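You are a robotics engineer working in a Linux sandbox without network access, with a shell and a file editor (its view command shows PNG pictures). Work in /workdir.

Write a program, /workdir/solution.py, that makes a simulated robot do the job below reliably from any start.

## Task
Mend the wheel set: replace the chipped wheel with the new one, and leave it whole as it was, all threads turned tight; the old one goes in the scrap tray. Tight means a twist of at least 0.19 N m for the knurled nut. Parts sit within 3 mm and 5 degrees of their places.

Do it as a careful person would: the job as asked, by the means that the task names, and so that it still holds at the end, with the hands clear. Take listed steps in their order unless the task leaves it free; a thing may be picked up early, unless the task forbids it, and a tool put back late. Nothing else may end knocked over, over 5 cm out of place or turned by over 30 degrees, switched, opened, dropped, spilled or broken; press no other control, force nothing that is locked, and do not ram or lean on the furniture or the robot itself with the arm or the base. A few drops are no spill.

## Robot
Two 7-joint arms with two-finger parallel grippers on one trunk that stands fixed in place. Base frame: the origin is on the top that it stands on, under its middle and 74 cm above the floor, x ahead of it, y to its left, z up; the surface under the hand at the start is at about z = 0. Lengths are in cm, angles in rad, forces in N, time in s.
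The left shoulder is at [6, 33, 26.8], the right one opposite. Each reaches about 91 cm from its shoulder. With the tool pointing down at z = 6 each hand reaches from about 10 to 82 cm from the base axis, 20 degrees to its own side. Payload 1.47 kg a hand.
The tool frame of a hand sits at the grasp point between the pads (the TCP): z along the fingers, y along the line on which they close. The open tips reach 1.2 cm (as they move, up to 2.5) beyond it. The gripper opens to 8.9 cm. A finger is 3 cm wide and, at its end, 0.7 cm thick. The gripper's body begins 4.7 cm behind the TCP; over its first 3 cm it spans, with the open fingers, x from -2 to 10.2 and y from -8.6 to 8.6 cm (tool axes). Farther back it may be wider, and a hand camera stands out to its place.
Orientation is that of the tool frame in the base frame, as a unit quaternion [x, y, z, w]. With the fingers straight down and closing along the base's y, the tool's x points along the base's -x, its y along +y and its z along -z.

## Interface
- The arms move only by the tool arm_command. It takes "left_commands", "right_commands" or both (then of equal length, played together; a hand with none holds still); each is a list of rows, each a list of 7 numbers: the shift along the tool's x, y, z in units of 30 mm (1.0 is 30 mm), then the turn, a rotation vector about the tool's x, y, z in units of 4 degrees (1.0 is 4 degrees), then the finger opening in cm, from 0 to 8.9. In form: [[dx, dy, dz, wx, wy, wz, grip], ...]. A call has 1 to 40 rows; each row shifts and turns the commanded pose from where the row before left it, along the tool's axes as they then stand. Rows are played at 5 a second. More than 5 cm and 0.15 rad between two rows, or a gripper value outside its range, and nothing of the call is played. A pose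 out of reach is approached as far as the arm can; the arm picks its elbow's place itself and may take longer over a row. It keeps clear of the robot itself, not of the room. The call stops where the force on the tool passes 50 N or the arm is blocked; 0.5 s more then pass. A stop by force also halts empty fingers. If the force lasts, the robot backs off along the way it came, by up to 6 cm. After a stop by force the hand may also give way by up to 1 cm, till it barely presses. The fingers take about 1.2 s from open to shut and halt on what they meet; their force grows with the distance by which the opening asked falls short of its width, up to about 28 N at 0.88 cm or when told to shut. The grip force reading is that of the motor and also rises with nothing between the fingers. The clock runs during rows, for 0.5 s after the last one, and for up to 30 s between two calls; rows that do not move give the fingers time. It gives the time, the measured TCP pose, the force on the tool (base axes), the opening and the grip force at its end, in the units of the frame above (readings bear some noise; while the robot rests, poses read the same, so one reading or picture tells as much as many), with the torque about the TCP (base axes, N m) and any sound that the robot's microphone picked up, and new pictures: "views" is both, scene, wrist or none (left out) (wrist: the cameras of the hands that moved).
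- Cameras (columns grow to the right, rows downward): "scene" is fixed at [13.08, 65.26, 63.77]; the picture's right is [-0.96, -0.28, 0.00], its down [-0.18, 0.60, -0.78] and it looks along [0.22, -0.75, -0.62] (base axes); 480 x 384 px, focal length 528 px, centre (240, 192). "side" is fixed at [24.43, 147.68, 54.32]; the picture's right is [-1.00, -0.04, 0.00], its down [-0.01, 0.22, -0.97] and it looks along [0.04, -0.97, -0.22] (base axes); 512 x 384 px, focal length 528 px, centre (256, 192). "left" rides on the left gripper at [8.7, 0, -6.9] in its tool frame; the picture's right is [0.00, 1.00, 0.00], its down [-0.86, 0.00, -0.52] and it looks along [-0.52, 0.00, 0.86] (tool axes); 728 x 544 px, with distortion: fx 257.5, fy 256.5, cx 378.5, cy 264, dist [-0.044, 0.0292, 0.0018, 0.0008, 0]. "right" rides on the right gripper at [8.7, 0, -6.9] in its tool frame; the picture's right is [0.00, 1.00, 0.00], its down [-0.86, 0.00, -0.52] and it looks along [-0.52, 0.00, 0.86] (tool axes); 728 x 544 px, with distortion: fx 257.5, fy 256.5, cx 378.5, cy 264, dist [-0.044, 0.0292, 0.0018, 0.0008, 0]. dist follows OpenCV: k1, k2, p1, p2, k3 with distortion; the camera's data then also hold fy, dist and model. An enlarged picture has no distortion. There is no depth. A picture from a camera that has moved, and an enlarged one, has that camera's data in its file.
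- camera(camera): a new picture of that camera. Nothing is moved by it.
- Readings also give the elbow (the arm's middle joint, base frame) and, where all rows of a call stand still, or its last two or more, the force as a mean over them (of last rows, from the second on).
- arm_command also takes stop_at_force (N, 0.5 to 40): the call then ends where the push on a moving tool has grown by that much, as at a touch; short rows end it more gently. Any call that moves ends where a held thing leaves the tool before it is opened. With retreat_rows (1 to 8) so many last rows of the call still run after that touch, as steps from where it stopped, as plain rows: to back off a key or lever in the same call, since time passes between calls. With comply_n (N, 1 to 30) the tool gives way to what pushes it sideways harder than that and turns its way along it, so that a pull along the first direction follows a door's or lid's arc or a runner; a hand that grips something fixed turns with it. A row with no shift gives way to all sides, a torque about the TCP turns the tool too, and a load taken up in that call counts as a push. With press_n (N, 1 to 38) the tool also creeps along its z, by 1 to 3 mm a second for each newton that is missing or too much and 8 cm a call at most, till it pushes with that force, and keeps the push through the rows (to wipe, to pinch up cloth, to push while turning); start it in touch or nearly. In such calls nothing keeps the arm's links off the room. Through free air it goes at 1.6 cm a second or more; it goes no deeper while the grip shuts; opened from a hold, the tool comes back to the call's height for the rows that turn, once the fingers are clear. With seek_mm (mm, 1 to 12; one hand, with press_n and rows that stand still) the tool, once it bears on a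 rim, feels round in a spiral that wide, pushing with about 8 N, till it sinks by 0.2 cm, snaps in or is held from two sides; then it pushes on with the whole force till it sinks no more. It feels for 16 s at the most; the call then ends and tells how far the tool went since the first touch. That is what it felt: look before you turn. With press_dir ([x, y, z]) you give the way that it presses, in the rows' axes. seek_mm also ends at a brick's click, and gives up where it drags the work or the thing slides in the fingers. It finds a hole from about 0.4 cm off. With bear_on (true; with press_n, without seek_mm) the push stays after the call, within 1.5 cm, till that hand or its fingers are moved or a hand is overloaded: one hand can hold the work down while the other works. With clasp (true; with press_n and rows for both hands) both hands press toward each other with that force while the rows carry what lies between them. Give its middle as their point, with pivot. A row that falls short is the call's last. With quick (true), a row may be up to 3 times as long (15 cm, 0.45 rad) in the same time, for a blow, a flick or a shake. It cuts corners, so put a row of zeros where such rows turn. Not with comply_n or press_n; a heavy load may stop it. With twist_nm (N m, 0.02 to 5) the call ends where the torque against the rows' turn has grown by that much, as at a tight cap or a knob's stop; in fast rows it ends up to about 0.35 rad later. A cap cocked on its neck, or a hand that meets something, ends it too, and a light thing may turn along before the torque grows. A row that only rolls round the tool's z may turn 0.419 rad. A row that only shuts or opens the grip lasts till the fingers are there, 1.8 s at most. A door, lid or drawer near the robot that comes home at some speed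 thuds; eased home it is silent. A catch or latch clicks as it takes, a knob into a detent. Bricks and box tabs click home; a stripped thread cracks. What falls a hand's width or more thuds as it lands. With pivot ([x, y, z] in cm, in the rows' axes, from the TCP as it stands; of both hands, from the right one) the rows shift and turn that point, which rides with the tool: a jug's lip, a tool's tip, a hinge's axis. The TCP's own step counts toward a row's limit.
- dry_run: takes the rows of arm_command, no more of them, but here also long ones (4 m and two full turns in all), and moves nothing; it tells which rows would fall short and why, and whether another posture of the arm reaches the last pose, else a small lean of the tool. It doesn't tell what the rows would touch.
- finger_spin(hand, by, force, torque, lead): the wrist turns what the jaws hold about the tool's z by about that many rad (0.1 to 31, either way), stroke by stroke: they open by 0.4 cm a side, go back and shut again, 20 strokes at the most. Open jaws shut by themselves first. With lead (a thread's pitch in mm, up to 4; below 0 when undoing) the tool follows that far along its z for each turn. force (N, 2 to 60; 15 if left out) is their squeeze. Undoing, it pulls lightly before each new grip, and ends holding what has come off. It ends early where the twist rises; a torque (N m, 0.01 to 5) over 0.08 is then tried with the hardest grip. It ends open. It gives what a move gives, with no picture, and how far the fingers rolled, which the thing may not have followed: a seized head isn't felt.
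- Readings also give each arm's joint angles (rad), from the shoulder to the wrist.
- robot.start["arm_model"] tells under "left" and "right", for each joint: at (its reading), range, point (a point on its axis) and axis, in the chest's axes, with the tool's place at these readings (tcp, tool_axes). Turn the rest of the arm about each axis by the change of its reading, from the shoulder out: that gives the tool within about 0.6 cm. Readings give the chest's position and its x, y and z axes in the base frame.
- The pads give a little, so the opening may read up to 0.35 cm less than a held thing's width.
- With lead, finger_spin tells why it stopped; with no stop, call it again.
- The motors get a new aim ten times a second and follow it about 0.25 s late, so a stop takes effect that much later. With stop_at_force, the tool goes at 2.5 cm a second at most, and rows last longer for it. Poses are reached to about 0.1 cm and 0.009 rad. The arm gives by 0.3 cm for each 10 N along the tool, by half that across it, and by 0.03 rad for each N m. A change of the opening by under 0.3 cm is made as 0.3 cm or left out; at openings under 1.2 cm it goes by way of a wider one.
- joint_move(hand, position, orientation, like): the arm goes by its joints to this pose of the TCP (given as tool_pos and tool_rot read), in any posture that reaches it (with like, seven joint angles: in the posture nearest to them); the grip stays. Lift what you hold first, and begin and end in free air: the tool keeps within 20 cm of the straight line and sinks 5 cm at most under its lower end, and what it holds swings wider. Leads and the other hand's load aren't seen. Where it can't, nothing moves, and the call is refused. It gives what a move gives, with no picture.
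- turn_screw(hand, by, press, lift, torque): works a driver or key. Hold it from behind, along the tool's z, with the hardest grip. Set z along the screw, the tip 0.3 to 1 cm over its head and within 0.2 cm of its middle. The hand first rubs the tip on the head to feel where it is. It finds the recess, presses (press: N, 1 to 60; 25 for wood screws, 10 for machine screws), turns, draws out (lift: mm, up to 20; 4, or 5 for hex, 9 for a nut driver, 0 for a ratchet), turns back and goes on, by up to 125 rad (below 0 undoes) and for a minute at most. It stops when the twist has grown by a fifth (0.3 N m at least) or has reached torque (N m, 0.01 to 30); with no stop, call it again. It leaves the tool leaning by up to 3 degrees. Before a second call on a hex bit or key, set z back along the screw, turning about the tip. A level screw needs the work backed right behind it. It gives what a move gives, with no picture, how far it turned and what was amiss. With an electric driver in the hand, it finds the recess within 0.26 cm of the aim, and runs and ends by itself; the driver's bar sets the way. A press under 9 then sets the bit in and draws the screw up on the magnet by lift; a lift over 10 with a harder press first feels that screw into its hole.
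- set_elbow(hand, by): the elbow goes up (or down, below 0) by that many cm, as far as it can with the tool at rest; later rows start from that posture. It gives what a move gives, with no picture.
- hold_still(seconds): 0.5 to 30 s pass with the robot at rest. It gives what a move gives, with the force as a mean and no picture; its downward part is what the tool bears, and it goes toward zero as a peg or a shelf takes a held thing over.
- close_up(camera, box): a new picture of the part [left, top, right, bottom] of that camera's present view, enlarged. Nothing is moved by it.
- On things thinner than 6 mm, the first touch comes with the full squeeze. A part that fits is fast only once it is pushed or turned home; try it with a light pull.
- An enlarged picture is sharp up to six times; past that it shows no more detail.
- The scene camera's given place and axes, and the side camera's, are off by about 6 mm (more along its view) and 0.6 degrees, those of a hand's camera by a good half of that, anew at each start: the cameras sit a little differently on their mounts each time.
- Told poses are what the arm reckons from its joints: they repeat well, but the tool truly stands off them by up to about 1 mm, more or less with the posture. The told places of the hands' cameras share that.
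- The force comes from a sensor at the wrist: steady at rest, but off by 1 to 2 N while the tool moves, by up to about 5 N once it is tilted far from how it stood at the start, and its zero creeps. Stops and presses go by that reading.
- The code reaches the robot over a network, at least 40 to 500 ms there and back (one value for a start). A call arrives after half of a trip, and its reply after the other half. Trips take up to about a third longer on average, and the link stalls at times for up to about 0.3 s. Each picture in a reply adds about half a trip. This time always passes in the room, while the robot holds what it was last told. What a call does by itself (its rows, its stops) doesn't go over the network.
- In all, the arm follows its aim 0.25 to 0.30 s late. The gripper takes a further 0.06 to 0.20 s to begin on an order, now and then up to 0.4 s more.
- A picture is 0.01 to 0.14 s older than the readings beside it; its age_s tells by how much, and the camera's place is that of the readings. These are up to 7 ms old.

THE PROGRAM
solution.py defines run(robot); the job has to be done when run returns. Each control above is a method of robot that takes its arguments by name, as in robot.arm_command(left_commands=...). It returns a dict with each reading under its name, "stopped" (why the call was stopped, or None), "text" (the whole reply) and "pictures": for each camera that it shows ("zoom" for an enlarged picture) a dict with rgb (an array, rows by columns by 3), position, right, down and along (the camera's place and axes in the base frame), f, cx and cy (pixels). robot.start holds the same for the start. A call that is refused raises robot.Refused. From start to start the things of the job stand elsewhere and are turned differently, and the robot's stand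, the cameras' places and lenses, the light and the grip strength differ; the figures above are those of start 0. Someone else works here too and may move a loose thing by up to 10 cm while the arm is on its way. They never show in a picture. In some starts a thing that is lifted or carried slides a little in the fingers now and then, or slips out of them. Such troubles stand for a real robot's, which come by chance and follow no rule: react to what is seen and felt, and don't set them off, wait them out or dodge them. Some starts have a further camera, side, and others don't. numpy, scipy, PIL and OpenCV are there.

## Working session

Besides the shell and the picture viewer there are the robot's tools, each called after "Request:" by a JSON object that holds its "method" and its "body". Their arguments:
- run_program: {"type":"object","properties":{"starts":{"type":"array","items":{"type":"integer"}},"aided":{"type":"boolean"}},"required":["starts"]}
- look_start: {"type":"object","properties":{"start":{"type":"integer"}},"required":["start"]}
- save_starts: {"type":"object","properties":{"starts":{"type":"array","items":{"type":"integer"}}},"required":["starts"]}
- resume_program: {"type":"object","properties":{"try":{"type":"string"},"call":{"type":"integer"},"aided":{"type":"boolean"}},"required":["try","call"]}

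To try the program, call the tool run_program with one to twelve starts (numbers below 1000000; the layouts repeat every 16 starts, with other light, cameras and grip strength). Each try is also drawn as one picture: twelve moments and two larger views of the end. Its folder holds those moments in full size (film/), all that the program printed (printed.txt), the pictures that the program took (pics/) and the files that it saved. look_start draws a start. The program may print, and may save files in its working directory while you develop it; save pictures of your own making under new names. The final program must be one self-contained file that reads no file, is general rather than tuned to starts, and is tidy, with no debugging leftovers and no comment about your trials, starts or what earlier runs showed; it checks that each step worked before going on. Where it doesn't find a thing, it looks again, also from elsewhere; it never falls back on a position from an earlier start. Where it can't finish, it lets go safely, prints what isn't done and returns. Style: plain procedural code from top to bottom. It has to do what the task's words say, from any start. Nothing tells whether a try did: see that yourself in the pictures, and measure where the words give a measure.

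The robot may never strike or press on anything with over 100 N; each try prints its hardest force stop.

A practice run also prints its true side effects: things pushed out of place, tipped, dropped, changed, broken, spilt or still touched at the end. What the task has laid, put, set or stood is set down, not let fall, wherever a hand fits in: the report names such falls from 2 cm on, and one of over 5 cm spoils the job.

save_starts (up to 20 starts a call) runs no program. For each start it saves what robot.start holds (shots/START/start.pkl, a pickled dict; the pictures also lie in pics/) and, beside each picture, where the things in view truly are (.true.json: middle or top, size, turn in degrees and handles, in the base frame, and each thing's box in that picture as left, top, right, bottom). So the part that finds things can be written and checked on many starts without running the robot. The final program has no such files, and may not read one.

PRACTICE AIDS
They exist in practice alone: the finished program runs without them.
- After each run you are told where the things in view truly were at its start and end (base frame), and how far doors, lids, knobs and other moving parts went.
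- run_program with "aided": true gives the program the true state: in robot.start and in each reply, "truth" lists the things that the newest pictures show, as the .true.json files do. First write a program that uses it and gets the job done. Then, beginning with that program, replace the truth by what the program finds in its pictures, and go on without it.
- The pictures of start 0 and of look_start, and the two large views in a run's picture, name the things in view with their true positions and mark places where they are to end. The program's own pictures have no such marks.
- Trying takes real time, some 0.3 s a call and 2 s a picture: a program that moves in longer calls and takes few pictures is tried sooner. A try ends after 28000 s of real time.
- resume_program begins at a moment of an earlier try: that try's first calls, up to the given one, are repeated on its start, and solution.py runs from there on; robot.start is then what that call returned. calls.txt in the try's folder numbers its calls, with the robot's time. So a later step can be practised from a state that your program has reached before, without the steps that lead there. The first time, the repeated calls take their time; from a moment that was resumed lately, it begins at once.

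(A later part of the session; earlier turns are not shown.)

```bash
cd /workdir/dev; wc -l src/*.py; cat build.sh; cat src/10_head.py src/20_geom.py src/30_move.py
```

```text
   54 src/10_head.py
   60 src/20_geom.py
  122 src/30_move.py
  188 src/40_see.py
  226 src/50_survey.py
   94 src/55_find.py
  132 src/60_plan.py
  139 src/70_hands.py
  173 src/75_spindle.py
   16 src/80_begin.py
  101 src/90_run.py
 1305 total
cd /workdir; cat dev/src/*.py "$@" dev/wrap.py > solution.py; python3 -m pyflakes solution.py 2>/dev/null | grep -v redefinition; python3 -c "import ast;ast.parse(open('/workdir/solution.py').read())"
"""Mend the wheel set: strip the spindle, scrap the chipped wheel, and rebuild with the new one.

The left arm does the work and sees through its own hand camera; the right arm waits aside.
Lengths are in cm.  A hand pose is [x, y, z, heading, lean]: the TCP, the compass direction in
degrees in which the fingers point, and their lean from straight down.  The place of a part is
the middle of its underside.
"""
from collections import namedtuple
from types import SimpleNamespace

import cv2
import numpy as np
from scipy import ndimage, optimize
from scipy.spatial.transform import Rotation

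# body: stacked cylinders (radius, from, to); rings: circles (radius, height) that show from above;
# colours: (radius, RGB) on the top face, to tell parts of one size apart;
# seat: height of the underside on the spindle; lean: how the hand takes it there.
Part = namedtuple("Part", "body rings colours seat lean")
WHEEL = [(2.8, 0.0, 1.6)], [(2.77, 1.6), (1.81, 1.6), (0.94, 1.6)]
PARTS = {
    "cap": Part([(0.95, 0.0, 1.48)], [(0.95, 1.48)], [], 14.3, 0),
    "nut": Part([(1.8, 0.48, 1.6)], [(1.75, 1.6), (0.74, 1.6)], [], 12.5, 0),
    "flange": Part([(2.0, 0.0, 0.6), (1.4, 0.6, 1.6)], [(1.96, 0.6), (1.36, 1.6), (0.9, 1.6)], [], 10.8, 45),
    "green wheel": Part(*WHEEL, [(2.3, (80, 130, 105)), (1.4, (180, 145, 40))], 9.2, 45),
    "long spacer": Part([(1.6, 0.0, 2.0)], [(1.56, 2.0), (0.9, 2.0)], [(1.3, (170, 170, 175))], 7.2, 45),
    "white wheel": Part(*WHEEL, [(2.3, (175, 170, 160)), (1.4, (50, 75, 135))], 5.6, 45),
    "short spacer": Part([(1.6, 0.0, 1.2)], [(1.56, 1.2), (0.9, 1.2)], [(1.3, (190, 145, 50))], 4.4, 45),
    "chipped wheel": Part(*WHEEL, [(2.3, (135, 80, 90)), (1.4, (90, 82, 70))], 2.8, 45),
    "new wheel": Part(*WHEEL, [(2.3, (190, 100, 125)), (1.4, (190, 175, 160))], 2.8, 45),
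}
STANDS_PROUD = {"nut": 1.3, "cap": 0.15}    # over its seat, until it is turned or pressed home
SPINDLE_TOP, SPINDLE_RADIUS = 15.4, 0.8
THREAD_START, THREAD_RADIUS, THREAD_PITCH = 12.4, 0.6, 0.175
TIGHT, WELL_TIGHT = 0.19, 0.32    # N m
TRAY_HALF, TRAY_RIM, TRAY_FLOOR = (6.5, 7.5), 2.8, 0.4
WIDE_OPEN, WRIST_LENGTH = 8.9, 24.7
OVERVIEWS = [(28, 8, 33, -160, 30), (26, -4, 33, -20, 15), (21, -12, 33, -90, 30), (30, -22, 33, -130, 30)]

UP = np.array([0.0, 0.0, 1.0])
CELL = 0.25
MAP_X, MAP_Y = np.meshgrid(np.arange(-20, 70, CELL), np.arange(-60, 50, CELL), indexing="ij")

job = SimpleNamespace()


class Trouble(Exception):
    """A step did not work out."""


class Dropped(Trouble):
    """The part in the hand has slipped out."""


# ---------------------------------------------------------------- geometry

def axes_of(pose):
    """The tool's axes, as columns, at a hand pose."""
    heading, lean = np.radians(pose[3:5])
    level = np.array([np.cos(heading), np.sin(heading), 0.0])
    z = np.sin(lean) * level - np.cos(lean) * UP
    x = np.cos(lean) * level + np.sin(lean) * UP
    return np.column_stack([x, np.cross(z, x), z])


def at_height(pose, z):
    return np.array([pose[0], pose[1], z, pose[3], pose[4]])


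def bearing(hand, point):
    """Compass direction from an arm's shoulder to a point."""
    shoulder = job.shoulder[hand]
    return np.degrees(np.arctan2(point[1] - shoulder[1], point[0] - shoulder[0]))


def tip_reach(opening):
    """How far the finger tips stand beyond the TCP."""
    return np.interp(opening, [0, 2, 3.2, 4, 5.6, 7, 8.9], [2.5, 2.47, 2.38, 2.3, 2.05, 1.75, 1.2])


def radius_of(name):
    return PARTS[name].body[0][0]


def height_of(name):
    return PARTS[name].body[-1][2]


def grip_width(name):
    return 2 * PARTS[name].body[-1][0]


def grip_pose(name, place, heading, lean):
    """The pose that takes a part by its uppermost cylinder, as deep as its support allows."""
    pose = np.array([*place, heading, lean], float)
    axes = axes_of(pose)
    ahead = np.array([np.cos(np.radians(heading)), np.sin(np.radians(heading)), 0.0])
    shoulder = max([high for _, _, high in PARTS[name].body[:-1]], default=0)
    rise = shoulder + 0.15 + 1.5 * np.sin(np.radians(lean))
    pose[:3] += rise * UP + 0.9 * lean / 45 * ahead - tip_reach(grip_width(name)) * axes[:, 2]
    return pose


def hand_boxes(opening):
    """Boxes (low corner, high corner) in the tool frame that enclose fingers and body."""
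    pad, tip = opening / 2, tip_reach(opening)
    finger = [((-1.5, pad, tip - 1.5), (1.5, pad + 0.8, tip)),
              ((-1.5, pad, tip - 4.2), (1.5, pad + 1.5, tip - 1.2)),
              ((-1.3, pad - 0.3, tip - 5.8), (1.3, pad + 2.8, tip - 4.2)),
              ((-0.9, max(pad - 2, 0), tip - 9.5), (0.9, min(pad + 4.9, 8.8), tip - 5.8))]
    mirrored = [((a[0], -b[1], a[2]), (b[0], -a[1], b[2])) for a, b in finger]
    return np.array(finger + mirrored + [((-2.3, -4.9, -12.0), (3.0, 4.9, -4.7))])


# ---------------------------------------------------------------- moving

def tool_now(hand="left"):
    return (np.array(job.reply[hand + "_tool_pos"], float),
            Rotation.from_quat(job.reply[hand + "_tool_rot"]).as_matrix())


def force():
    return np.array(job.reply["left_force"], float)


def twist():
    return job.reply["left_ft_torque"][2]


def waypoints(start, end, step):
    count = max(np.linalg.norm(end[:3] - start[:3]) / step, np.linalg.norm(end[3:] - start[3:]) / 6.5, 1)
    return list(np.linspace(start, end, int(np.ceil(count)) + 1)[1:])


def rows_through(aim, poses, openings):
    """The rows of arm_command that lead from the commanded pose through these poses."""
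    rows, (point, axes) = [], aim
    for pose, opening in zip(poses, np.broadcast_to(openings, len(poses))):
        turn = Rotation.from_matrix(axes.T @ axes_of(pose)).as_rotvec(degrees=True)
        rows.append(np.round([*((pose[:3] - point) @ axes / 3), *(turn / 4), opening], 7).tolist())
        point, axes = pose[:3], axes_of(pose)
    return rows


def play(poses, openings=None, **options):
    """Run the left hand through poses and keep track of its aim.  False if it was stopped."""
    rows = rows_through(job.aim, poses, job.opening if openings is None else openings)
    job.opening = rows[-1][-1]
    for first in range(0, len(rows), 40):
        batch = poses[first:first + 40]
        job.reply = job.robot.arm_command(left_commands=rows[first:first + 40], **options)
        job.clicked |= "snap" in job.reply["text"] or "click" in job.reply["text"]
        finished = not job.reply["stopped"] and "out of reach" not in job.reply["text"]
        if finished:
            job.pose, job.aim = batch[-1], (batch[-1][:3], axes_of(batch[-1]))
        else:
            follow_stop([job.pose] + batch)
        if job.held and not grips(job.held):
            raise Dropped(f"the {job.held} slipped out of the hand")
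        if not finished:
            return False
    return True


def grips(name):
    return abs(job.reply["left_opening"] - grip_width(name) + 0.05) < 0.35


def follow_stop(route):
    """Find how far along its route the hand got."""
    point, axes = tool_now()
    fine = np.vstack([np.linspace(a, b, 40) for a, b in zip(route, route[1:])])
    job.pose = min(fine, key=lambda pose: np.linalg.norm(pose[:3] - point)
                   + 5 * np.linalg.norm(axes_of(pose) - axes))
    if "on the row's line" in job.reply["text"]:
        job.aim = job.pose[:3], axes_of(job.pose)
    else:
        job.aim = point, axes
        job.pose = np.array([*point, *job.pose[3:]])


def move(*targets, step=3.5, **options):
    """Go straight from target to target.  False if the hand was stopped."""
    poses = [job.pose]
    for target in targets:
        poses += waypoints(poses[-1], np.array(target, float), step)
    return play(poses[1:], **options)


def trim_aim():
    """In free air the readings show how far the record of the aim has drifted."""
    (point, axes), (aim_point, aim_axes) = tool_now(), job.aim
    turn = Rotation.from_matrix(aim_axes.T @ axes).as_rotvec()
    job.aim = (aim_point + 0.4 * (point - aim_point),
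               aim_axes @ Rotation.from_rotvec(0.4 * turn).as_matrix())


def follow(route):
    """Move through free air, then bring the elbow back up if it has swung out sideways."""
    route = [pose for pose, before in zip(route, [job.pose] + route) if np.abs(pose - before).max() > 1e-6]
    if route and not move(*route):
        raise Trouble("the arm was stopped on its way")
    point, axes = tool_now()
    wrist = point - WRIST_LENGTH * axes[:, 2] - job.shoulder["left"]
    elbow = job.reply["left_elbow"] - job.shoulder["left"]
    if abs(np.cross(wrist, elbow)[2]) > 6 * np.linalg.norm(wrist[:2]):
        job.reply = job.robot.set_elbow(hand="left", by=20)
    trim_aim()


def set_fingers(opening):
    job.opening = opening
    job.reply = job.robot.arm_command(left_commands=[[0, 0, 0, 0, 0, 0, float(opening)]])


def in_reach(*targets):
    poses = [job.pose]
    for target in targets:
        count = max(np.linalg.norm(target[:3] - poses[-1][:3]) / 10,
                    np.linalg.norm(target[3:] - poses[-1][3:]) / 25, 1)
        poses += list(np.linspace(poses[-1], target, int(np.ceil(count)) + 1)[1:])
    rows = rows_through(job.aim, poses[1:], job.opening)
    return "every row is in reach" in job.robot.dry_run(left_commands=rows)["text"]


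def park_right_arm():
    """Swing the right arm out to its own side, high over everything."""
    point, axes = tool_now("right")
    start = np.array([*point, np.degrees(np.arctan2(axes[1, 0], axes[0, 0])), 0])
    aside = np.array([*job.shoulder["right"][:2] + [8, -55], 45])
    unwind = 50 * np.sign(job.reply["right_joint angles"][6])
    end = np.array([*aside, start[3] + bearing("right", aside) - bearing("right", point) + unwind, 0])
    poses = waypoints(start, at_height(start, 45), 3.5) + waypoints(at_height(start, 45), end, 3.5)
    job.reply = job.robot.arm_command(right_commands=rows_through((point, axes), poses, WIDE_OPEN))
```

```bash
cd /workdir/dev; cat src/40_see.py src/50_survey.py
```

```text
# ---------------------------------------------------------------- pictures

def make_view(picture, opening):
    """A hand camera picture, free of distortion, with the camera's corrected place."""
    matrix = np.array([[picture["f"], 0, picture["cx"]],
                       [0, picture.get("fy", picture["f"]), picture["cy"]], [0, 0, 1]])
    rgb = np.ascontiguousarray(picture["rgb"], np.float32)
    filled = np.ones(rgb.shape[:2], np.float32)
    if "dist" in picture:
        rgb, filled = [cv2.undistort(image, matrix, np.array(picture["dist"], float)) for image in (rgb, filled)]
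    matrix[:2, :2] *= job.focal_scale
    told = np.column_stack([picture["right"], picture["down"], picture["along"]])
    tool_axes = told @ job.mount_axes.T
    return SimpleNamespace(
        rgb=rgb, filled=ndimage.minimum_filter(filled, 9, mode="constant"), matrix=matrix,
        position=picture["position"] + told @ job.camera_shift, axes=told @ job.camera_turn,
        tool=picture["position"] - tool_axes @ job.mount_place, tool_axes=tool_axes,
        opening=opening, slopes={})


def project(view, points):
    local = (points - view.position) @ view.axes
    flat = local[..., :2] / np.maximum(local[..., 2:], 0.1)
    return flat * np.diag(view.matrix)[:2] + view.matrix[:2, 2]


def on_plane(view, pixel, z):
    """The point at height z that shows at this pixel."""
    ray = view.axes @ np.linalg.solve(view.matrix, [pixel[0], pixel[1], 1.0])
    return view.position + ray * (z - view.position[2]) / min(ray[2], -1e-3)


def sample(image, pixels):
    """The image's values at any array of pixel positions."""
    flat = pixels.reshape(-1, 2).astype(np.float32)
    padded = np.resize(flat, (len(flat) // 1000 + 1, 1000, 2))
    values = cv2.remap(image, padded, None, cv2.INTER_LINEAR, borderMode=cv2.BORDER_REPLICATE)
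    return values.reshape(-1, *image.shape[2:])[:len(flat)].reshape(pixels.shape[:-1] + image.shape[2:])


def in_sight(view, points, margin=0.0):
    """Which points lie in the picture and are not hidden by the hand."""
    seen = sample(view.filled, project(view, points)) > 0.99
    eye = (view.position - view.tool) @ view.tool_axes
    rays = (points - view.position) @ view.tool_axes + 1e-9
    for low, high in hand_boxes(view.opening):
        a, b = (low - margin - eye) / rays, (high + margin - eye) / rays
        enter, leave = np.minimum(a, b).max(axis=-1), np.maximum(a, b).min(axis=-1)
        seen &= (enter > leave) | (enter > 1) | (leave < 0)
    return seen


def behind_cylinder(eye, points, radius, low, high):
    """Which points a cylinder round the z axis hides from an eye above it."""
    rays = points - eye
    enter, leave = [np.clip((z - eye[2]) / np.minimum(rays[..., 2], -1e-6), 0, 1) for z in (high, low)]
    nearest = -(rays[..., :2] @ eye[:2]) / ((rays[..., :2] ** 2).sum(-1) + 1e-9)
    passing = eye[:2] + np.clip(nearest, enter, leave)[..., None] * rays[..., :2]
    return (enter < 0.999) & (np.linalg.norm(passing, axis=-1) < radius)


def edges_in_sight(view, points):
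    """Which points are hidden neither by the hand nor by the spindle."""
    eye, around = view.position - job.spindle, points - job.spindle
    return (in_sight(view, points, 0.03) & ~behind_cylinder(eye, around, SPINDLE_RADIUS, 0, THREAD_START)
            & ~behind_cylinder(eye, around, THREAD_RADIUS, THREAD_START, SPINDLE_TOP))


def outline(name, eye, count=60):
    """Points and tangents of the edges that a part shows to an eye, all in the part's frame."""
    angles = np.linspace(0, 2 * np.pi, count, endpoint=False)
    out = np.column_stack([np.cos(angles), np.sin(angles), 0 * angles])
    around = np.cross(UP, out)
    part = PARTS[name]
    points = [radius * out + height * UP for radius, height in part.rings]
    tangents = [around] * len(points)
    for radius, low, high in part.body:
        facing = out @ eye > radius
        points.append(radius * out[facing] + low * UP)
        tangents.append(around[facing])
        if np.hypot(*eye[:2]) > 3 * radius:
            spread = np.arccos(radius / np.hypot(*eye[:2]))
            for side in np.arctan2(eye[1], eye[0]) + np.array([-spread, spread]):
                levels = np.linspace(low, high, count // 6 + 2)[1:-1, None]
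                points.append(radius * np.array([np.cos(side), np.sin(side), 0]) + levels * UP)
                tangents.append(np.tile(UP, (len(levels), 1)))
    points, tangents = np.vstack(points), np.vstack(tangents)
    radius, low, high = part.body[-1]
    shown = ~behind_cylinder(eye, points, radius - 0.02, low, high)
    return points[shown], tangents[shown]


def edge_normals(view, points, tangents):
    along = project(view, points + 0.01 * tangents) - project(view, points)
    return along[..., ::-1] * [1, -1] / np.linalg.norm(along, axis=-1, keepdims=True)


def colour_slopes(view, blur):
    """Horizontal and vertical derivative of each colour, with dark tones stretched."""
    if blur not in view.slopes:
        image = cv2.GaussianBlur(np.sqrt(view.rgb + 4), (0, 0), blur)
        view.slopes[blur] = [cv2.Sobel(image, cv2.CV_32F, *order) * blur / 8 for order in ((1, 0), (0, 1))]
    return view.slopes[blur]


def edge_strength(slopes, pixels, normals):
    """How clearly an edge with the given normal runs through each pixel, and how steep it is."""
    du, dv = sample(slopes[0], pixels), sample(slopes[1], pixels)
    across = np.linalg.norm(du * normals[..., :1] + dv * normals[..., 1:], axis=-1)
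    along = np.linalg.norm(du * normals[..., 1:] - dv * normals[..., :1], axis=-1)
    steep = np.maximum(across - 1.5 * along, 0)
    return steep / (across + 0.12), steep


def best_place(view, name, places, blur):
    """Of many places, the one where the picture shows the part's outline best, and that score."""
    middle = places.mean(axis=0)
    points, tangents = outline(name, view.position - middle, 36)
    shown = edges_in_sight(view, middle + points)
    if shown.sum() < 12:
        return middle, 0.0
    normals = edge_normals(view, middle + points[shown], tangents[shown])
    pixels = project(view, places[:, None] + points[shown])
    scores = edge_strength(colour_slopes(view, blur), pixels, normals)[0].mean(axis=1)
    return places[scores.argmax()], scores.max()


def fit_outline(view, name, place, slack):
    """Refine a part's place on the edges nearest to its outline.

    slack gives the freedom in x, y, z and in pitch (rad, about the tool's y).
    Returns the place, the pitch and the share of the outline that lies on edges.
    """
    scale = view.matrix[0, 0] / np.linalg.norm(place - view.position)
    slopes = colour_slopes(view, max(0.8, 0.018 * scale))
    points, tangents = outline(name, view.position - place)
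    shown = edges_in_sight(view, place + points)
    if shown.sum() < 20:
        return place, 0.0, 0.0
    middle = height_of(name) / 2 * UP
    points, slack = points[shown] - middle, np.array(slack)
    normals = edge_normals(view, place + middle + points, tangents[shown])

    def pixels_at(change):
        turn = Rotation.from_rotvec(change[3] * view.tool_axes[:, 1])
        return project(view, place + middle + change[:3] + turn.apply(points))

    change = np.zeros(4)
    for window in (0.16, 0.12, 0.08, 0.06, 0.05, 0.05):
        window = max(window * scale, 1.5)
        steps = np.linspace(-window, window, 41)
        pixels = pixels_at(change)
        clear, steep = edge_strength(slopes, pixels[:, None] + steps[:, None] * normals[:, None],
                                     normals[:, None])
        peaks = steep * (steep == ndimage.maximum_filter1d(steep, 7, axis=1))
        peaks[:, [0, -1]] = 0
        pick = (np.sqrt(peaks) * np.exp(-(steps / window) ** 2)).argmax(axis=1)
        weight = clear[np.arange(len(pick)), pick] * (pick > 0)
        rates = np.column_stack([((pixels_at(change + 0.01 * unit) - pixels) * normals).sum(-1) / 0.01
                                 for unit in np.eye(4)])
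        step = np.zeros(4)
        for _ in range(5):
            miss = (steps[pick] - rates @ step) / window
            trust = weight ** 2 / (1 + (3 * miss) ** 2) / window ** 2
            step = np.linalg.solve(rates.T * trust @ rates + np.diag(slack ** -2.0),
                                   rates.T * trust @ steps[pick] - change / slack ** 2)
        change += step
    return place + change[:3], change[3], np.mean((weight > 0.3) & (np.abs(miss) < 0.6))


def full_view():
    return make_view(job.robot.camera(camera="left")["pictures"]["left"], job.reply["left_opening"])


def close_view(point, half_width):
    """An enlarged picture that reaches half_width above and below a point."""
    tool, axes = tool_now()
    camera = axes @ job.mount_axes
    local = (point - tool - axes @ job.mount_place) @ camera - job.camera_shift
    lens = job.robot.start["pictures"]["left"]
    size = np.array(lens["rgb"].shape[1::-1])
    half = np.clip(lens["f"] * half_width / local[2] * np.linalg.norm(local) / local[2], 45, size[1] / 2 - 2)
    half = np.array([half * size[0] / size[1], half])
    middle = np.clip(lens["f"] * local[:2] / local[2] + [lens["cx"], lens["cy"]], half, size - half)
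    box = [int(v) for v in (*(middle - half), *(middle + half))]
    return make_view(job.robot.close_up(camera="left", box=box)["pictures"]["zoom"], job.reply["left_opening"])


# ---------------------------------------------------------------- getting to know the bench

def map_points(z):
    return np.stack([MAP_X, MAP_Y, np.full(MAP_X.shape, float(z))], axis=-1)


def map_distance(point):
    return np.hypot(MAP_X - point[0], MAP_Y - point[1])


def ring(place, radii, count=24):
    angles = np.linspace(0, 2 * np.pi, count, endpoint=False)
    out = np.column_stack([np.cos(angles), np.sin(angles), 0 * angles])
    return np.vstack([place + radius * out for radius in radii])


def tint(rgb):
    """Colour apart from brightness, as the logarithms of red and of blue against green."""
    return np.log((rgb[..., [0, 2]] + 6) / (rgb[..., 1:2] + 6))


def has_hue(rgb, hue, spread, saturation):
    hsv = cv2.cvtColor((rgb / 255).astype(np.float32).reshape(-1, 1, 3), cv2.COLOR_RGB2HSV).reshape(rgb.shape)
    return ((np.abs((hsv[..., 0] - hue + 180) % 360 - 180) < spread)
            & (hsv[..., 1] > saturation) & (hsv[..., 2] > 0.06))


def is_bench(rgb):
    """Lights and shadows weaken or deepen the bench's tint but keep its direction."""
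    colour = tint(rgb)
    share = colour @ job.bench_tint / (job.bench_tint @ job.bench_tint)
    stray = np.linalg.norm(colour - share[..., None] * job.bench_tint, axis=-1)
    return (share > 0.33) & (share < 2.2) & (stray < 0.13) & (rgb.max(axis=-1) > 35)


def learn_bench(views):
    """The bench's tint is the prevailing one in front of the robot."""
    points = map_points(0)[map_distance((20, 0)) < 25]
    colours = np.vstack([tint(sample(view.rgb, project(view, points[in_sight(view, points, 0.3)])))
                         for view in views])
    job.bench_tint = np.median(colours, axis=0)
    for _ in range(3):
        near = np.linalg.norm(colours - job.bench_tint, axis=1)
        job.bench_tint = np.median(colours[near < np.median(near)], axis=0)


def share_of(views, points, test):
    """The share of the visible points whose colour passes a test."""
    hits = [test(sample(view.rgb, project(view, points)))[in_sight(view, points)] for view in views]
    return np.concatenate(hits).sum() / max(sum(map(len, hits)), 1)


def find_spindle(views):
    """An orange cap, high over a green plate that has bare bench around it."""
    def orange(rgb):
        return has_hue(rgb, 20, 14, 0.45)

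    def green(rgb):
        return has_hue(rgb, 145, 40, 0.15)

    cap_height = PARTS["cap"].seat + 1.0
    best, best_score = None, 0.08
    for view in views:
        mask = cv2.morphologyEx(orange(view.rgb).astype(np.uint8), cv2.MORPH_OPEN, np.ones((3, 3)))
        _, _, stats, middles = cv2.connectedComponentsWithStats(mask)
        for area, middle in zip(stats[1:, cv2.CC_STAT_AREA], middles[1:]):
            foot = on_plane(view, middle, cap_height) * [1, 1, 0]
            if 40 < area < 2500:
                score = (share_of(views, ring(foot + cap_height * UP, [0.3]), orange) ** 2
                         * share_of(views, ring(foot + 1.2 * UP, [3.6, 4.1]), green)
                         * share_of(views, ring(foot, [9, 10]), is_bench))
                if score > best_score:
                    best, best_score = foot, score
    return best


def tray_frame(tray, x, y):
    """Coordinates along the tray's sides, for a tray given as (x, y, turn)."""
    cos, sin = np.cos(tray[2]), np.sin(tray[2])
    return cos * (x - tray[0]) + sin * (y - tray[1]), cos * (y - tray[1]) - sin * (x - tray[0])


def tray_distance(tray, x, y):
    """How far outside the tray's rim a point is; below zero inside."""
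    a, b = tray_frame(tray, x, y)
    return np.maximum(np.abs(a) - TRAY_HALF[0], np.abs(b) - TRAY_HALF[1])


def find_tray(views):
    """The dark red rectangle of the tray's size with bench around it, as (x, y, turn), or None."""
    points = map_points(TRAY_RIM - 0.8)
    evidence, counts = np.zeros(MAP_X.shape, np.float32), np.zeros(MAP_X.shape, np.float32)
    for view in views:
        seen = in_sight(view, points, 0.3)
        if job.held:
            place = held_place()
            seen &= ~behind_cylinder(view.position - place, points - place, radius_of(job.held) + 0.3, 0, 2)
        red = has_hue(sample(view.rgb, project(view, points)), 355, 20, 0.22)
        evidence += seen * np.where(red, 1, -1)
        counts += seen
    evidence, seen = evidence / np.maximum(counts, 1), np.minimum(counts, 1)
    x, y = np.meshgrid(*[np.arange(-13, 13.01, CELL)] * 2, indexing="ij")
    best, best_score = None, 0.6
    for turn in np.radians(np.arange(-90, 90, 5)):
        outside = tray_distance((0, 0, turn), x, y)
        inner, border = [cv2.filter2D(evidence, -1, zone / zone.sum())
                         / np.maximum(cv2.filter2D(seen, -1, zone / zone.sum()), 0.4)
                         for zone in (outside < 0, (outside > 0.5) & (outside < 3))]
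        scores = (inner - border) / 2
        cell = np.unravel_index(scores.argmax(), scores.shape)
        if scores[cell] > best_score:
            best, best_score = np.array([MAP_X[cell], MAP_Y[cell], turn]), scores[cell]
    print("   tray", best, "score %.2f" % best_score)  # DEV
    return best


def map_clutter(views):
    """Heights to keep over whatever is neither bare bench nor a thing of the job.

    Such things are taken to rise steeply from their edges, as the propped leaflet does.
    """
    points = map_points(0)
    bare, covered = np.zeros(MAP_X.shape, bool), np.zeros(MAP_X.shape, bool)
    for view in views:
        eye, around = view.position - job.spindle, points - job.spindle
        seen = (in_sight(view, points, 0.4) & ~behind_cylinder(eye, around, 3.2, 2, 11)
                & ~behind_cylinder(eye, around, 2.3, 11, 16.3))
        bench = is_bench(sample(cv2.GaussianBlur(view.rgb, (0, 0), 1.2), project(view, points)))
        bare |= seen & bench
        covered |= seen & ~bench
    others = tray_distance(job.tray, MAP_X, MAP_Y) > 2.5
    for name, place in job.lying.items():
        others &= map_distance(place) > radius_of(name) + 1.2
    sure, likely = [ndimage.binary_opening(mask & others, np.ones((4, 4))) for mask in (~bare, ~bare | covered)]
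    taken = ndimage.binary_propagation(sure, mask=likely)
    heights = np.minimum(2 + 1.6 * CELL * ndimage.distance_transform_edt(taken), 28) * taken
    heights[map_distance(job.spindle) < 8.5] = 1.8 * taken[map_distance(job.spindle) < 8.5]
    heights[(MAP_X < 8) & (np.abs(MAP_Y) < 5.5)] = 10.5
    heights[(MAP_X < 2) & (np.abs(MAP_Y) < 2.5)] = 45
    for foot in job.shoulder.values():
        heights[map_distance(foot) < 5.5] = 30
    job.clutter = heights.astype(np.float32)


def sight_cap(view, guess, spread):
    """The cap's middle in the camera's own axes, or None."""
    steps = np.arange(-spread, spread, 0.08)
    places = guess + np.stack(np.meshgrid(steps, steps, [0.0]), axis=-1).reshape(-1, 3)
    place, _ = best_place(view, "cap", places, 4)
    place, _, support = fit_outline(view, "cap", place, [1, 1, 1, 1e-4])
    return (place + height_of("cap") / 2 * UP - view.position) @ view.axes if support > 0.6 else None


def solve_camera(sightings):
    """Find the spindle and the errors of the camera's mount and lens from views of the cap."""
    middle = PARTS["cap"].seat + height_of("cap") / 2

    def misses(unknown):
        cap, shift, turn, scale = unknown[:3], unknown[3:6], unknown[6:9], 1 + unknown[9]
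        out = [shift / 0.4, turn / 0.006, [unknown[9] / 0.01, (cap[2] - middle) / 0.1]]
        for view, seen in sightings:
            local = ((cap - view.position) @ view.axes - shift) @ Rotation.from_rotvec(turn).as_matrix()
            out += [(local[:2] / local[2] * scale * seen[2] - seen[:2]) / 0.025,
                    [(local[2] / scale - seen[2]) / (0.005 * seen[2])]]
        return np.concatenate(out)

    fit = optimize.least_squares(misses, [*job.spindle[:2], middle] + [0] * 7, loss="soft_l1")
    if np.median(np.abs(fit.fun)) > 1.5:
        raise Trouble("the views of the cap do not agree")
    job.spindle = fit.x[:3] * [1, 1, 0]
    job.camera_shift, job.focal_scale = fit.x[3:6], 1 + fit.x[9]
    job.camera_turn = Rotation.from_rotvec(fit.x[6:9]).as_matrix()


def calibrate():
    """Look at the cap from all round, since the camera sits a little off its told place."""
    guess = job.spindle + PARTS["cap"].seat * UP
    outward = bearing("left", guess)
    poses = [job.pose] + [grip_pose("new wheel", guess + 3 * UP, outward + turn, 45) for turn in (-80, -35)]
    poses += [np.array([*guess[:2], 21, outward + turn, 0]) for turn in (150, 75, 0)]
    sightings = []
    for pose in poses:
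        if pose is poses[0] or travel(pose):
            view = close_view(guess + UP, 2.4)
            seen = sight_cap(view, guess, 1.3)
            if seen is not None:
                sightings.append((view, seen))
    if len(sightings) < 4:
        raise Trouble("the cap on the spindle could not be made out")
    solve_camera(sightings)


def overview(poses):
    """Pictures of the bench from high up, each with the opening of the fingers."""
    pictures = []
    for pose in poses:
        pose = np.array(pose, float)
        route = [at_height(job.pose, max(job.pose[2], pose[2])), pose]
        if in_reach(*route):
            follow(route)
            pictures.append((job.robot.camera(camera="left")["pictures"]["left"], job.reply["left_opening"]))
    return pictures


def survey():
    """Find the wheel set, the tray and the new wheel, and map what else stands on the bench."""
    pictures = []
    for poses in (OVERVIEWS[:3], OVERVIEWS[3:]):
        pictures += overview(poses)
        views = [make_view(*picture) for picture in pictures]
        learn_bench(views)
        job.spindle, job.tray = find_spindle(views), find_tray(views)
        if job.spindle is not None and job.tray is not None:
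            break
    else:
        raise Trouble("the wheel set or the scrap tray was not found")
    job.mounted = [name for name in reversed(PARTS) if name != "new wheel"]
    map_clutter(views)
    calibrate()
    views = [make_view(*picture) for picture in pictures]
    place = spot_part("new wheel", views, np.ones(MAP_X.shape, bool))
    if place is not None:
        job.lying["new wheel"] = place
    map_clutter(views)
```

```bash
cd /workdir/dev; cat src/55_find.py src/60_plan.py
```

```text
# ---------------------------------------------------------------- finding parts

def square(middle, half, step, first=(1, 0, 0), second=(0, 1, 0)):
    steps = np.arange(-half, half + 1e-6, step)
    return (middle + steps[:, None, None] * np.array(first) + steps[:, None] * np.array(second)).reshape(-1, 3)


def has_colours(view, name, place):
    """Whether the colours on top suit this part better than any other of its size."""
    def signature(colours):
        colours = np.array(colours, float)
        light = np.log(colours.mean(axis=1) + 6)
        return np.concatenate([tint(colours).ravel(), light - light.mean()])

    if not PARTS[name].colours:
        return name != "cap" or share_of([view], ring(place + height_of(name) * UP, [0.5]),
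                                         lambda rgb: has_hue(rgb, 20, 16, 0.4)) > 0.5
    top = place + height_of(name) * UP
    seen = signature([np.median(sample(view.rgb, project(view, ring(top, [radius]))), axis=0)
                      for radius, _ in PARTS[name].colours])
    kin = [other for other in PARTS if radius_of(other) == radius_of(name)]
    return name == min(kin, key=lambda other: np.linalg.norm(
        signature([rgb for _, rgb in PARTS[other].colours]) - seen))


def spot_part(name, views, region):
    """The likeliest place of a part in wide pictures, within a region of the map, or None."""
    region = region & (job.clutter < 8) & (map_distance(job.spindle) < 48)
    for other, place in job.lying.items():
        region &= (other == name) | (map_distance(place) > radius_of(other) + radius_of(name) - 0.5)
    best, best_score = None, 0.4
    for i in range(0, region.shape[0], 20):
        for j in range(0, region.shape[1], 20):
            tile = np.s_[i:i + 20, j:j + 20]
            places = np.column_stack([MAP_X[tile][region[tile]], MAP_Y[tile][region[tile]]])
            for view in views if len(places) else []:
                place, score = best_place(view, name, np.pad(places, [(0, 0), (0, 1)]), 1.0)
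                if score > 0.25:
                    place, score = best_place(view, name, square(place, 0.2, 0.05), 1.0)
                if (score > best_score and has_colours(view, name, place)
                        and in_sight(view, ring(place, [radius_of(name)])).mean() > 0.7
                        and share_of([view], ring(place, [radius_of(name) + 1.5]), is_bench) > 0.3):
                    best, best_score = place, score
    return best


def inspect(name, guess, spread=1.5):
    """The exact place of a part that lies near a guess, from an enlarged picture, or None."""
    view = close_view(guess + height_of(name) * UP, radius_of(name) + spread + 0.3)
    place, _ = best_place(view, name, square(guess, spread, 0.08), 3)
    place, _, support = fit_outline(view, name, place, [1, 1, 1e-4, 1e-4])
    print("   inspect", name, place, "off", (place - guess)[:2], "support %.2f" % support, has_colours(view, name, place))  # DEV
    return place if support > 0.45 and has_colours(view, name, place) else None


def search(name, last):
    """Look for a part that is not where it was: first from here, then from high up."""
    job.lying.pop(name, None)
    place = spot_part(name, [full_view()], map_distance(last) < 14)
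    for pose in OVERVIEWS:
        if place is None:
            views = [make_view(*picture) for picture in overview([pose])]
            place = spot_part(name, views, np.ones(MAP_X.shape, bool))
    if place is None:
        raise Trouble(f"the {name} was not found")
    job.lying[name] = place


def height_on_spindle(name):
    """How high a part sits on the spindle under the hand, or None if it is not there."""
    seat = job.spindle + PARTS[name].seat * UP
    view = close_view(seat + height_of(name) * UP, radius_of(name) + 1.5)
    rises = np.arange(-0.3, STANDS_PROUD.get(name, 0) + 0.5, 0.05)
    place, _ = best_place(view, name, seat + rises[:, None] * UP, 4)
    place, _, support = fit_outline(view, name, place, [0.1, 0.1, 0.1, 1e-4])
    print("   onspindle", name, place, "off", place - seat, "support %.2f" % support, has_colours(view, name, place))  # DEV
    return place[2] if support > 0.5 and has_colours(view, name, place) else None


def gauge():
    """Measure how the held part sits in the fingers.  False if it has slid too far to be fitted."""
    name = job.held
    tool, axes = tool_now()
    view = close_view(held_place() + height_of(name) / 2 * UP, radius_of(name) + 1.2)
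    guess = view.tool + view.tool_axes @ job.offset
    place, _ = best_place(view, name, square(guess, 1.4, 0.06, axes[:, 0], axes[:, 2]), 4)
    place, pitch, support = fit_outline(view, name, place, [0.3, 0.3, 0.3, 0.05])
    print("   gauge", name, "shift", (place - guess) @ axes, "world", place - guess, "pitch %.1f support %.2f" % (np.degrees(pitch), support))  # DEV
    if support > 0.45:
        job.offset = (place - view.tool) @ view.tool_axes
    usual = -grip_pose(name, np.zeros(3), 0, job.level)[:3] @ axes_of([0, 0, 0, 0, job.level])
    return support > 0.45 and abs(pitch) < np.radians(6) and np.linalg.norm(job.offset - usual) < 0.7


# ---------------------------------------------------------------- planning

def keep_out(margin, skip=None):
    """The height that the hand must stay over, for each cell of the map."""
    heights = job.clutter.copy()
    outside = tray_distance(job.tray, MAP_X, MAP_Y)
    discs = [(job.spindle, SPINDLE_RADIUS, SPINDLE_TOP), (job.spindle, 2.3, PARTS["new wheel"].seat)]
    discs += [(job.spindle, radius_of(name), PARTS[name].seat + height_of(name) + 0.2) for name in job.mounted]
    discs += [(place, radius_of(name), place[2] + height_of(name))
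              for name, place in job.lying.items() if name != skip]
    for middle, radius, top in discs:
        heights = np.maximum(heights, top * (map_distance(middle) < radius + 0.1))
    heights = np.maximum(heights, TRAY_RIM * (np.abs(outside + 0.3) < 0.6)).astype(np.float32)
    size = 2 * int(round(margin / CELL)) + 1
    heights = cv2.dilate(heights, cv2.getStructuringElement(cv2.MORPH_ELLIPSE, (size, size)))
    return np.where(heights > 0, heights + margin, 0)


def height_at(heights, points):
    i = np.clip(np.round((points[..., 0] - MAP_X[0, 0]) / CELL).astype(int), 0, heights.shape[0] - 1)
    j = np.clip(np.round((points[..., 1] - MAP_Y[0, 0]) / CELL).astype(int), 0, heights.shape[1] - 1)
    return heights[i, j]


def fill_box(low, high, step):
    sides = [np.linspace(a, b, int(np.ceil((b - a) / step)) + 1) for a, b in zip(low, high)]
    return np.stack(np.meshgrid(*sides), axis=-1).reshape(-1, 3)


def hand_points(opening):
    """Points that fill the fingers, the body, the camera and the wrist, in the tool frame."""
    rear = [((-3.8, -4.9, -15), (3.8, 4.9, -10)), ((-5.6, -1.7, -12), (-3, 1.7, -8)),
            ((7.6, -1.7, -10), (10.9, 1.7, -6.4)), ((3.5, -0.7, -12.6), (8, 0.7, -9.5)),
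            ((-4.5, -4.5, -27), (4.5, 4.5, -15))]
    return np.vstack([fill_box(low, high, 1.0) for low, high in hand_boxes(opening)]
                     + [fill_box(low, high, 1.5) for low, high in rear])


def is_clear(pose, points, heights):
    """Whether the hand, and the wrist joint that stands out toward the elbow, keep over the heights."""
    axes = axes_of(pose)
    wrist = pose[:3] - WRIST_LENGTH * axes[:, 2]
    to_elbow = job.shoulder["left"] + 25 * UP - wrist
    to_elbow -= (to_elbow @ axes[:, 2]) * axes[:, 2]
    joint = wrist + 7.6 * to_elbow / np.linalg.norm(to_elbow) + fill_box([-4, -4, -5], [4, 4, -5], 2)
    world = np.vstack([pose[:3] + points @ axes.T, joint])
    return np.all(world[:, 2] >= height_at(heights, world))


def route_to(target):
    """Up, across and down to a pose, as low as is clear of everything; None if there is no way."""
    points = hand_points(max(job.reply["left_opening"], job.opening))
    if job.held:
        level = axes_of([0, 0, 0, 0, job.level])
        points = np.vstack([points, job.offset + ring(np.zeros(3), [0.5, radius_of(job.held)]) @ level])
    heights = np.maximum(keep_out(1.0), 1.5)
    stops = [job.pose, target]
    turns = [pose[3] - bearing("left", pose) for pose in stops]
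    if turns[0] * turns[1] < 0 and min(job.pose[4], target[4]) > 20:
        stops.insert(1, np.array([*(job.pose[:4] + target[:4]) / 2, 15]))
    for z in np.arange(max(job.pose[2], target[2]), 40, 1.0):
        legs = [at_height(pose, z) for pose in stops]
        if all(is_clear(pose, points, heights)
               for a, b in zip(legs, legs[1:]) for pose in [a] + waypoints(a, b, 1.5)):
            return legs + [target]
    return None


def travel(target, onward=None):
    """Take the hand to a pose through free air, if it and the pose after it are in reach."""
    route = route_to(target)
    if route is None or not in_reach(*route, *([] if onward is None else [onward])):
        return False
    follow(route)
    return True


def headings(place, lean):
    """Headings worth trying at a place, the handiest first."""
    if lean > 20:
        turns = (-35, -55, -75, -95, -45, -65, -20, 25, 45, -115, 65, 85, 35, 55, 75, -135)
    else:
        turns = (0, 30, -30, 60, -60, 90, -90, 120, -120, 150, -150, 170)
    return bearing("left", place) + np.array(turns)


def open_width(name):
    return grip_width(name) + 1.7


def grip_poses(name, place, leans):
    """Poses that can take a lying part, the roomiest first."""
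    points = hand_points(open_width(name))
    for lean in leans:
        poses = [grip_pose(name, place, heading, lean) for heading in headings(place, lean)]
        for margin in (1.25, 0.75, 0.25):
            heights = keep_out(margin, skip=name)
            clear = [is_clear(pose, points, heights) for pose in poses]
            yield from [pose for pose, free in zip(poses, clear) if free]
            poses = [pose for pose, free in zip(poses, clear) if not free]


def free_spots(name, lean, next_lean):
    """Places on the bare bench, near the spindle first, with a heading to set a part down there.

    Each leaves room to take the part again with the next lean.
    """
    points, heights = hand_points(open_width(name)), keep_out(1.25)
    room = CELL * ndimage.distance_transform_edt(keep_out(0) == 0)
    spots = square(job.spindle, 36, 1.5)
    spots = spots[(height_at(room, spots) > radius_of(name) + 2.2) & (spots[:, 0] > job.shoulder["left"][0])]
    for other, place in job.lying.items():
        gap = 5.5 if other == "new wheel" else 3.0
        spots = spots[np.linalg.norm(spots - place, axis=1) > radius_of(name) + radius_of(other) + gap]
    crowding = sum(np.maximum(limit - np.linalg.norm((spots - foot)[:, :2], axis=1), 0)
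                   for foot, limit in ((job.shoulder["right"], 23), (job.shoulder["left"], 28), (0, 16)))
    refused = []
    for spot in spots[np.argsort(np.linalg.norm(spots - job.spindle, axis=1) + 2 * crowding)]:
        if any(np.linalg.norm(spot - other) < 3 for other in refused):
            continue
        now, later = [[heading for heading in headings(spot, angle)[:4]
                       if is_clear(grip_pose(name, spot, heading, angle), points, heights)]
                      for angle in (lean, next_lean)]
        if now and later and (lean == next_lean or in_reach(
                *(route_to(grip_pose(name, spot + 3 * UP, later[0], next_lean)) or []),
                grip_pose(name, spot, later[0], next_lean))):
            for heading in now[:2]:
                yield spot, heading
        if now and later:
            refused.append(spot)
```

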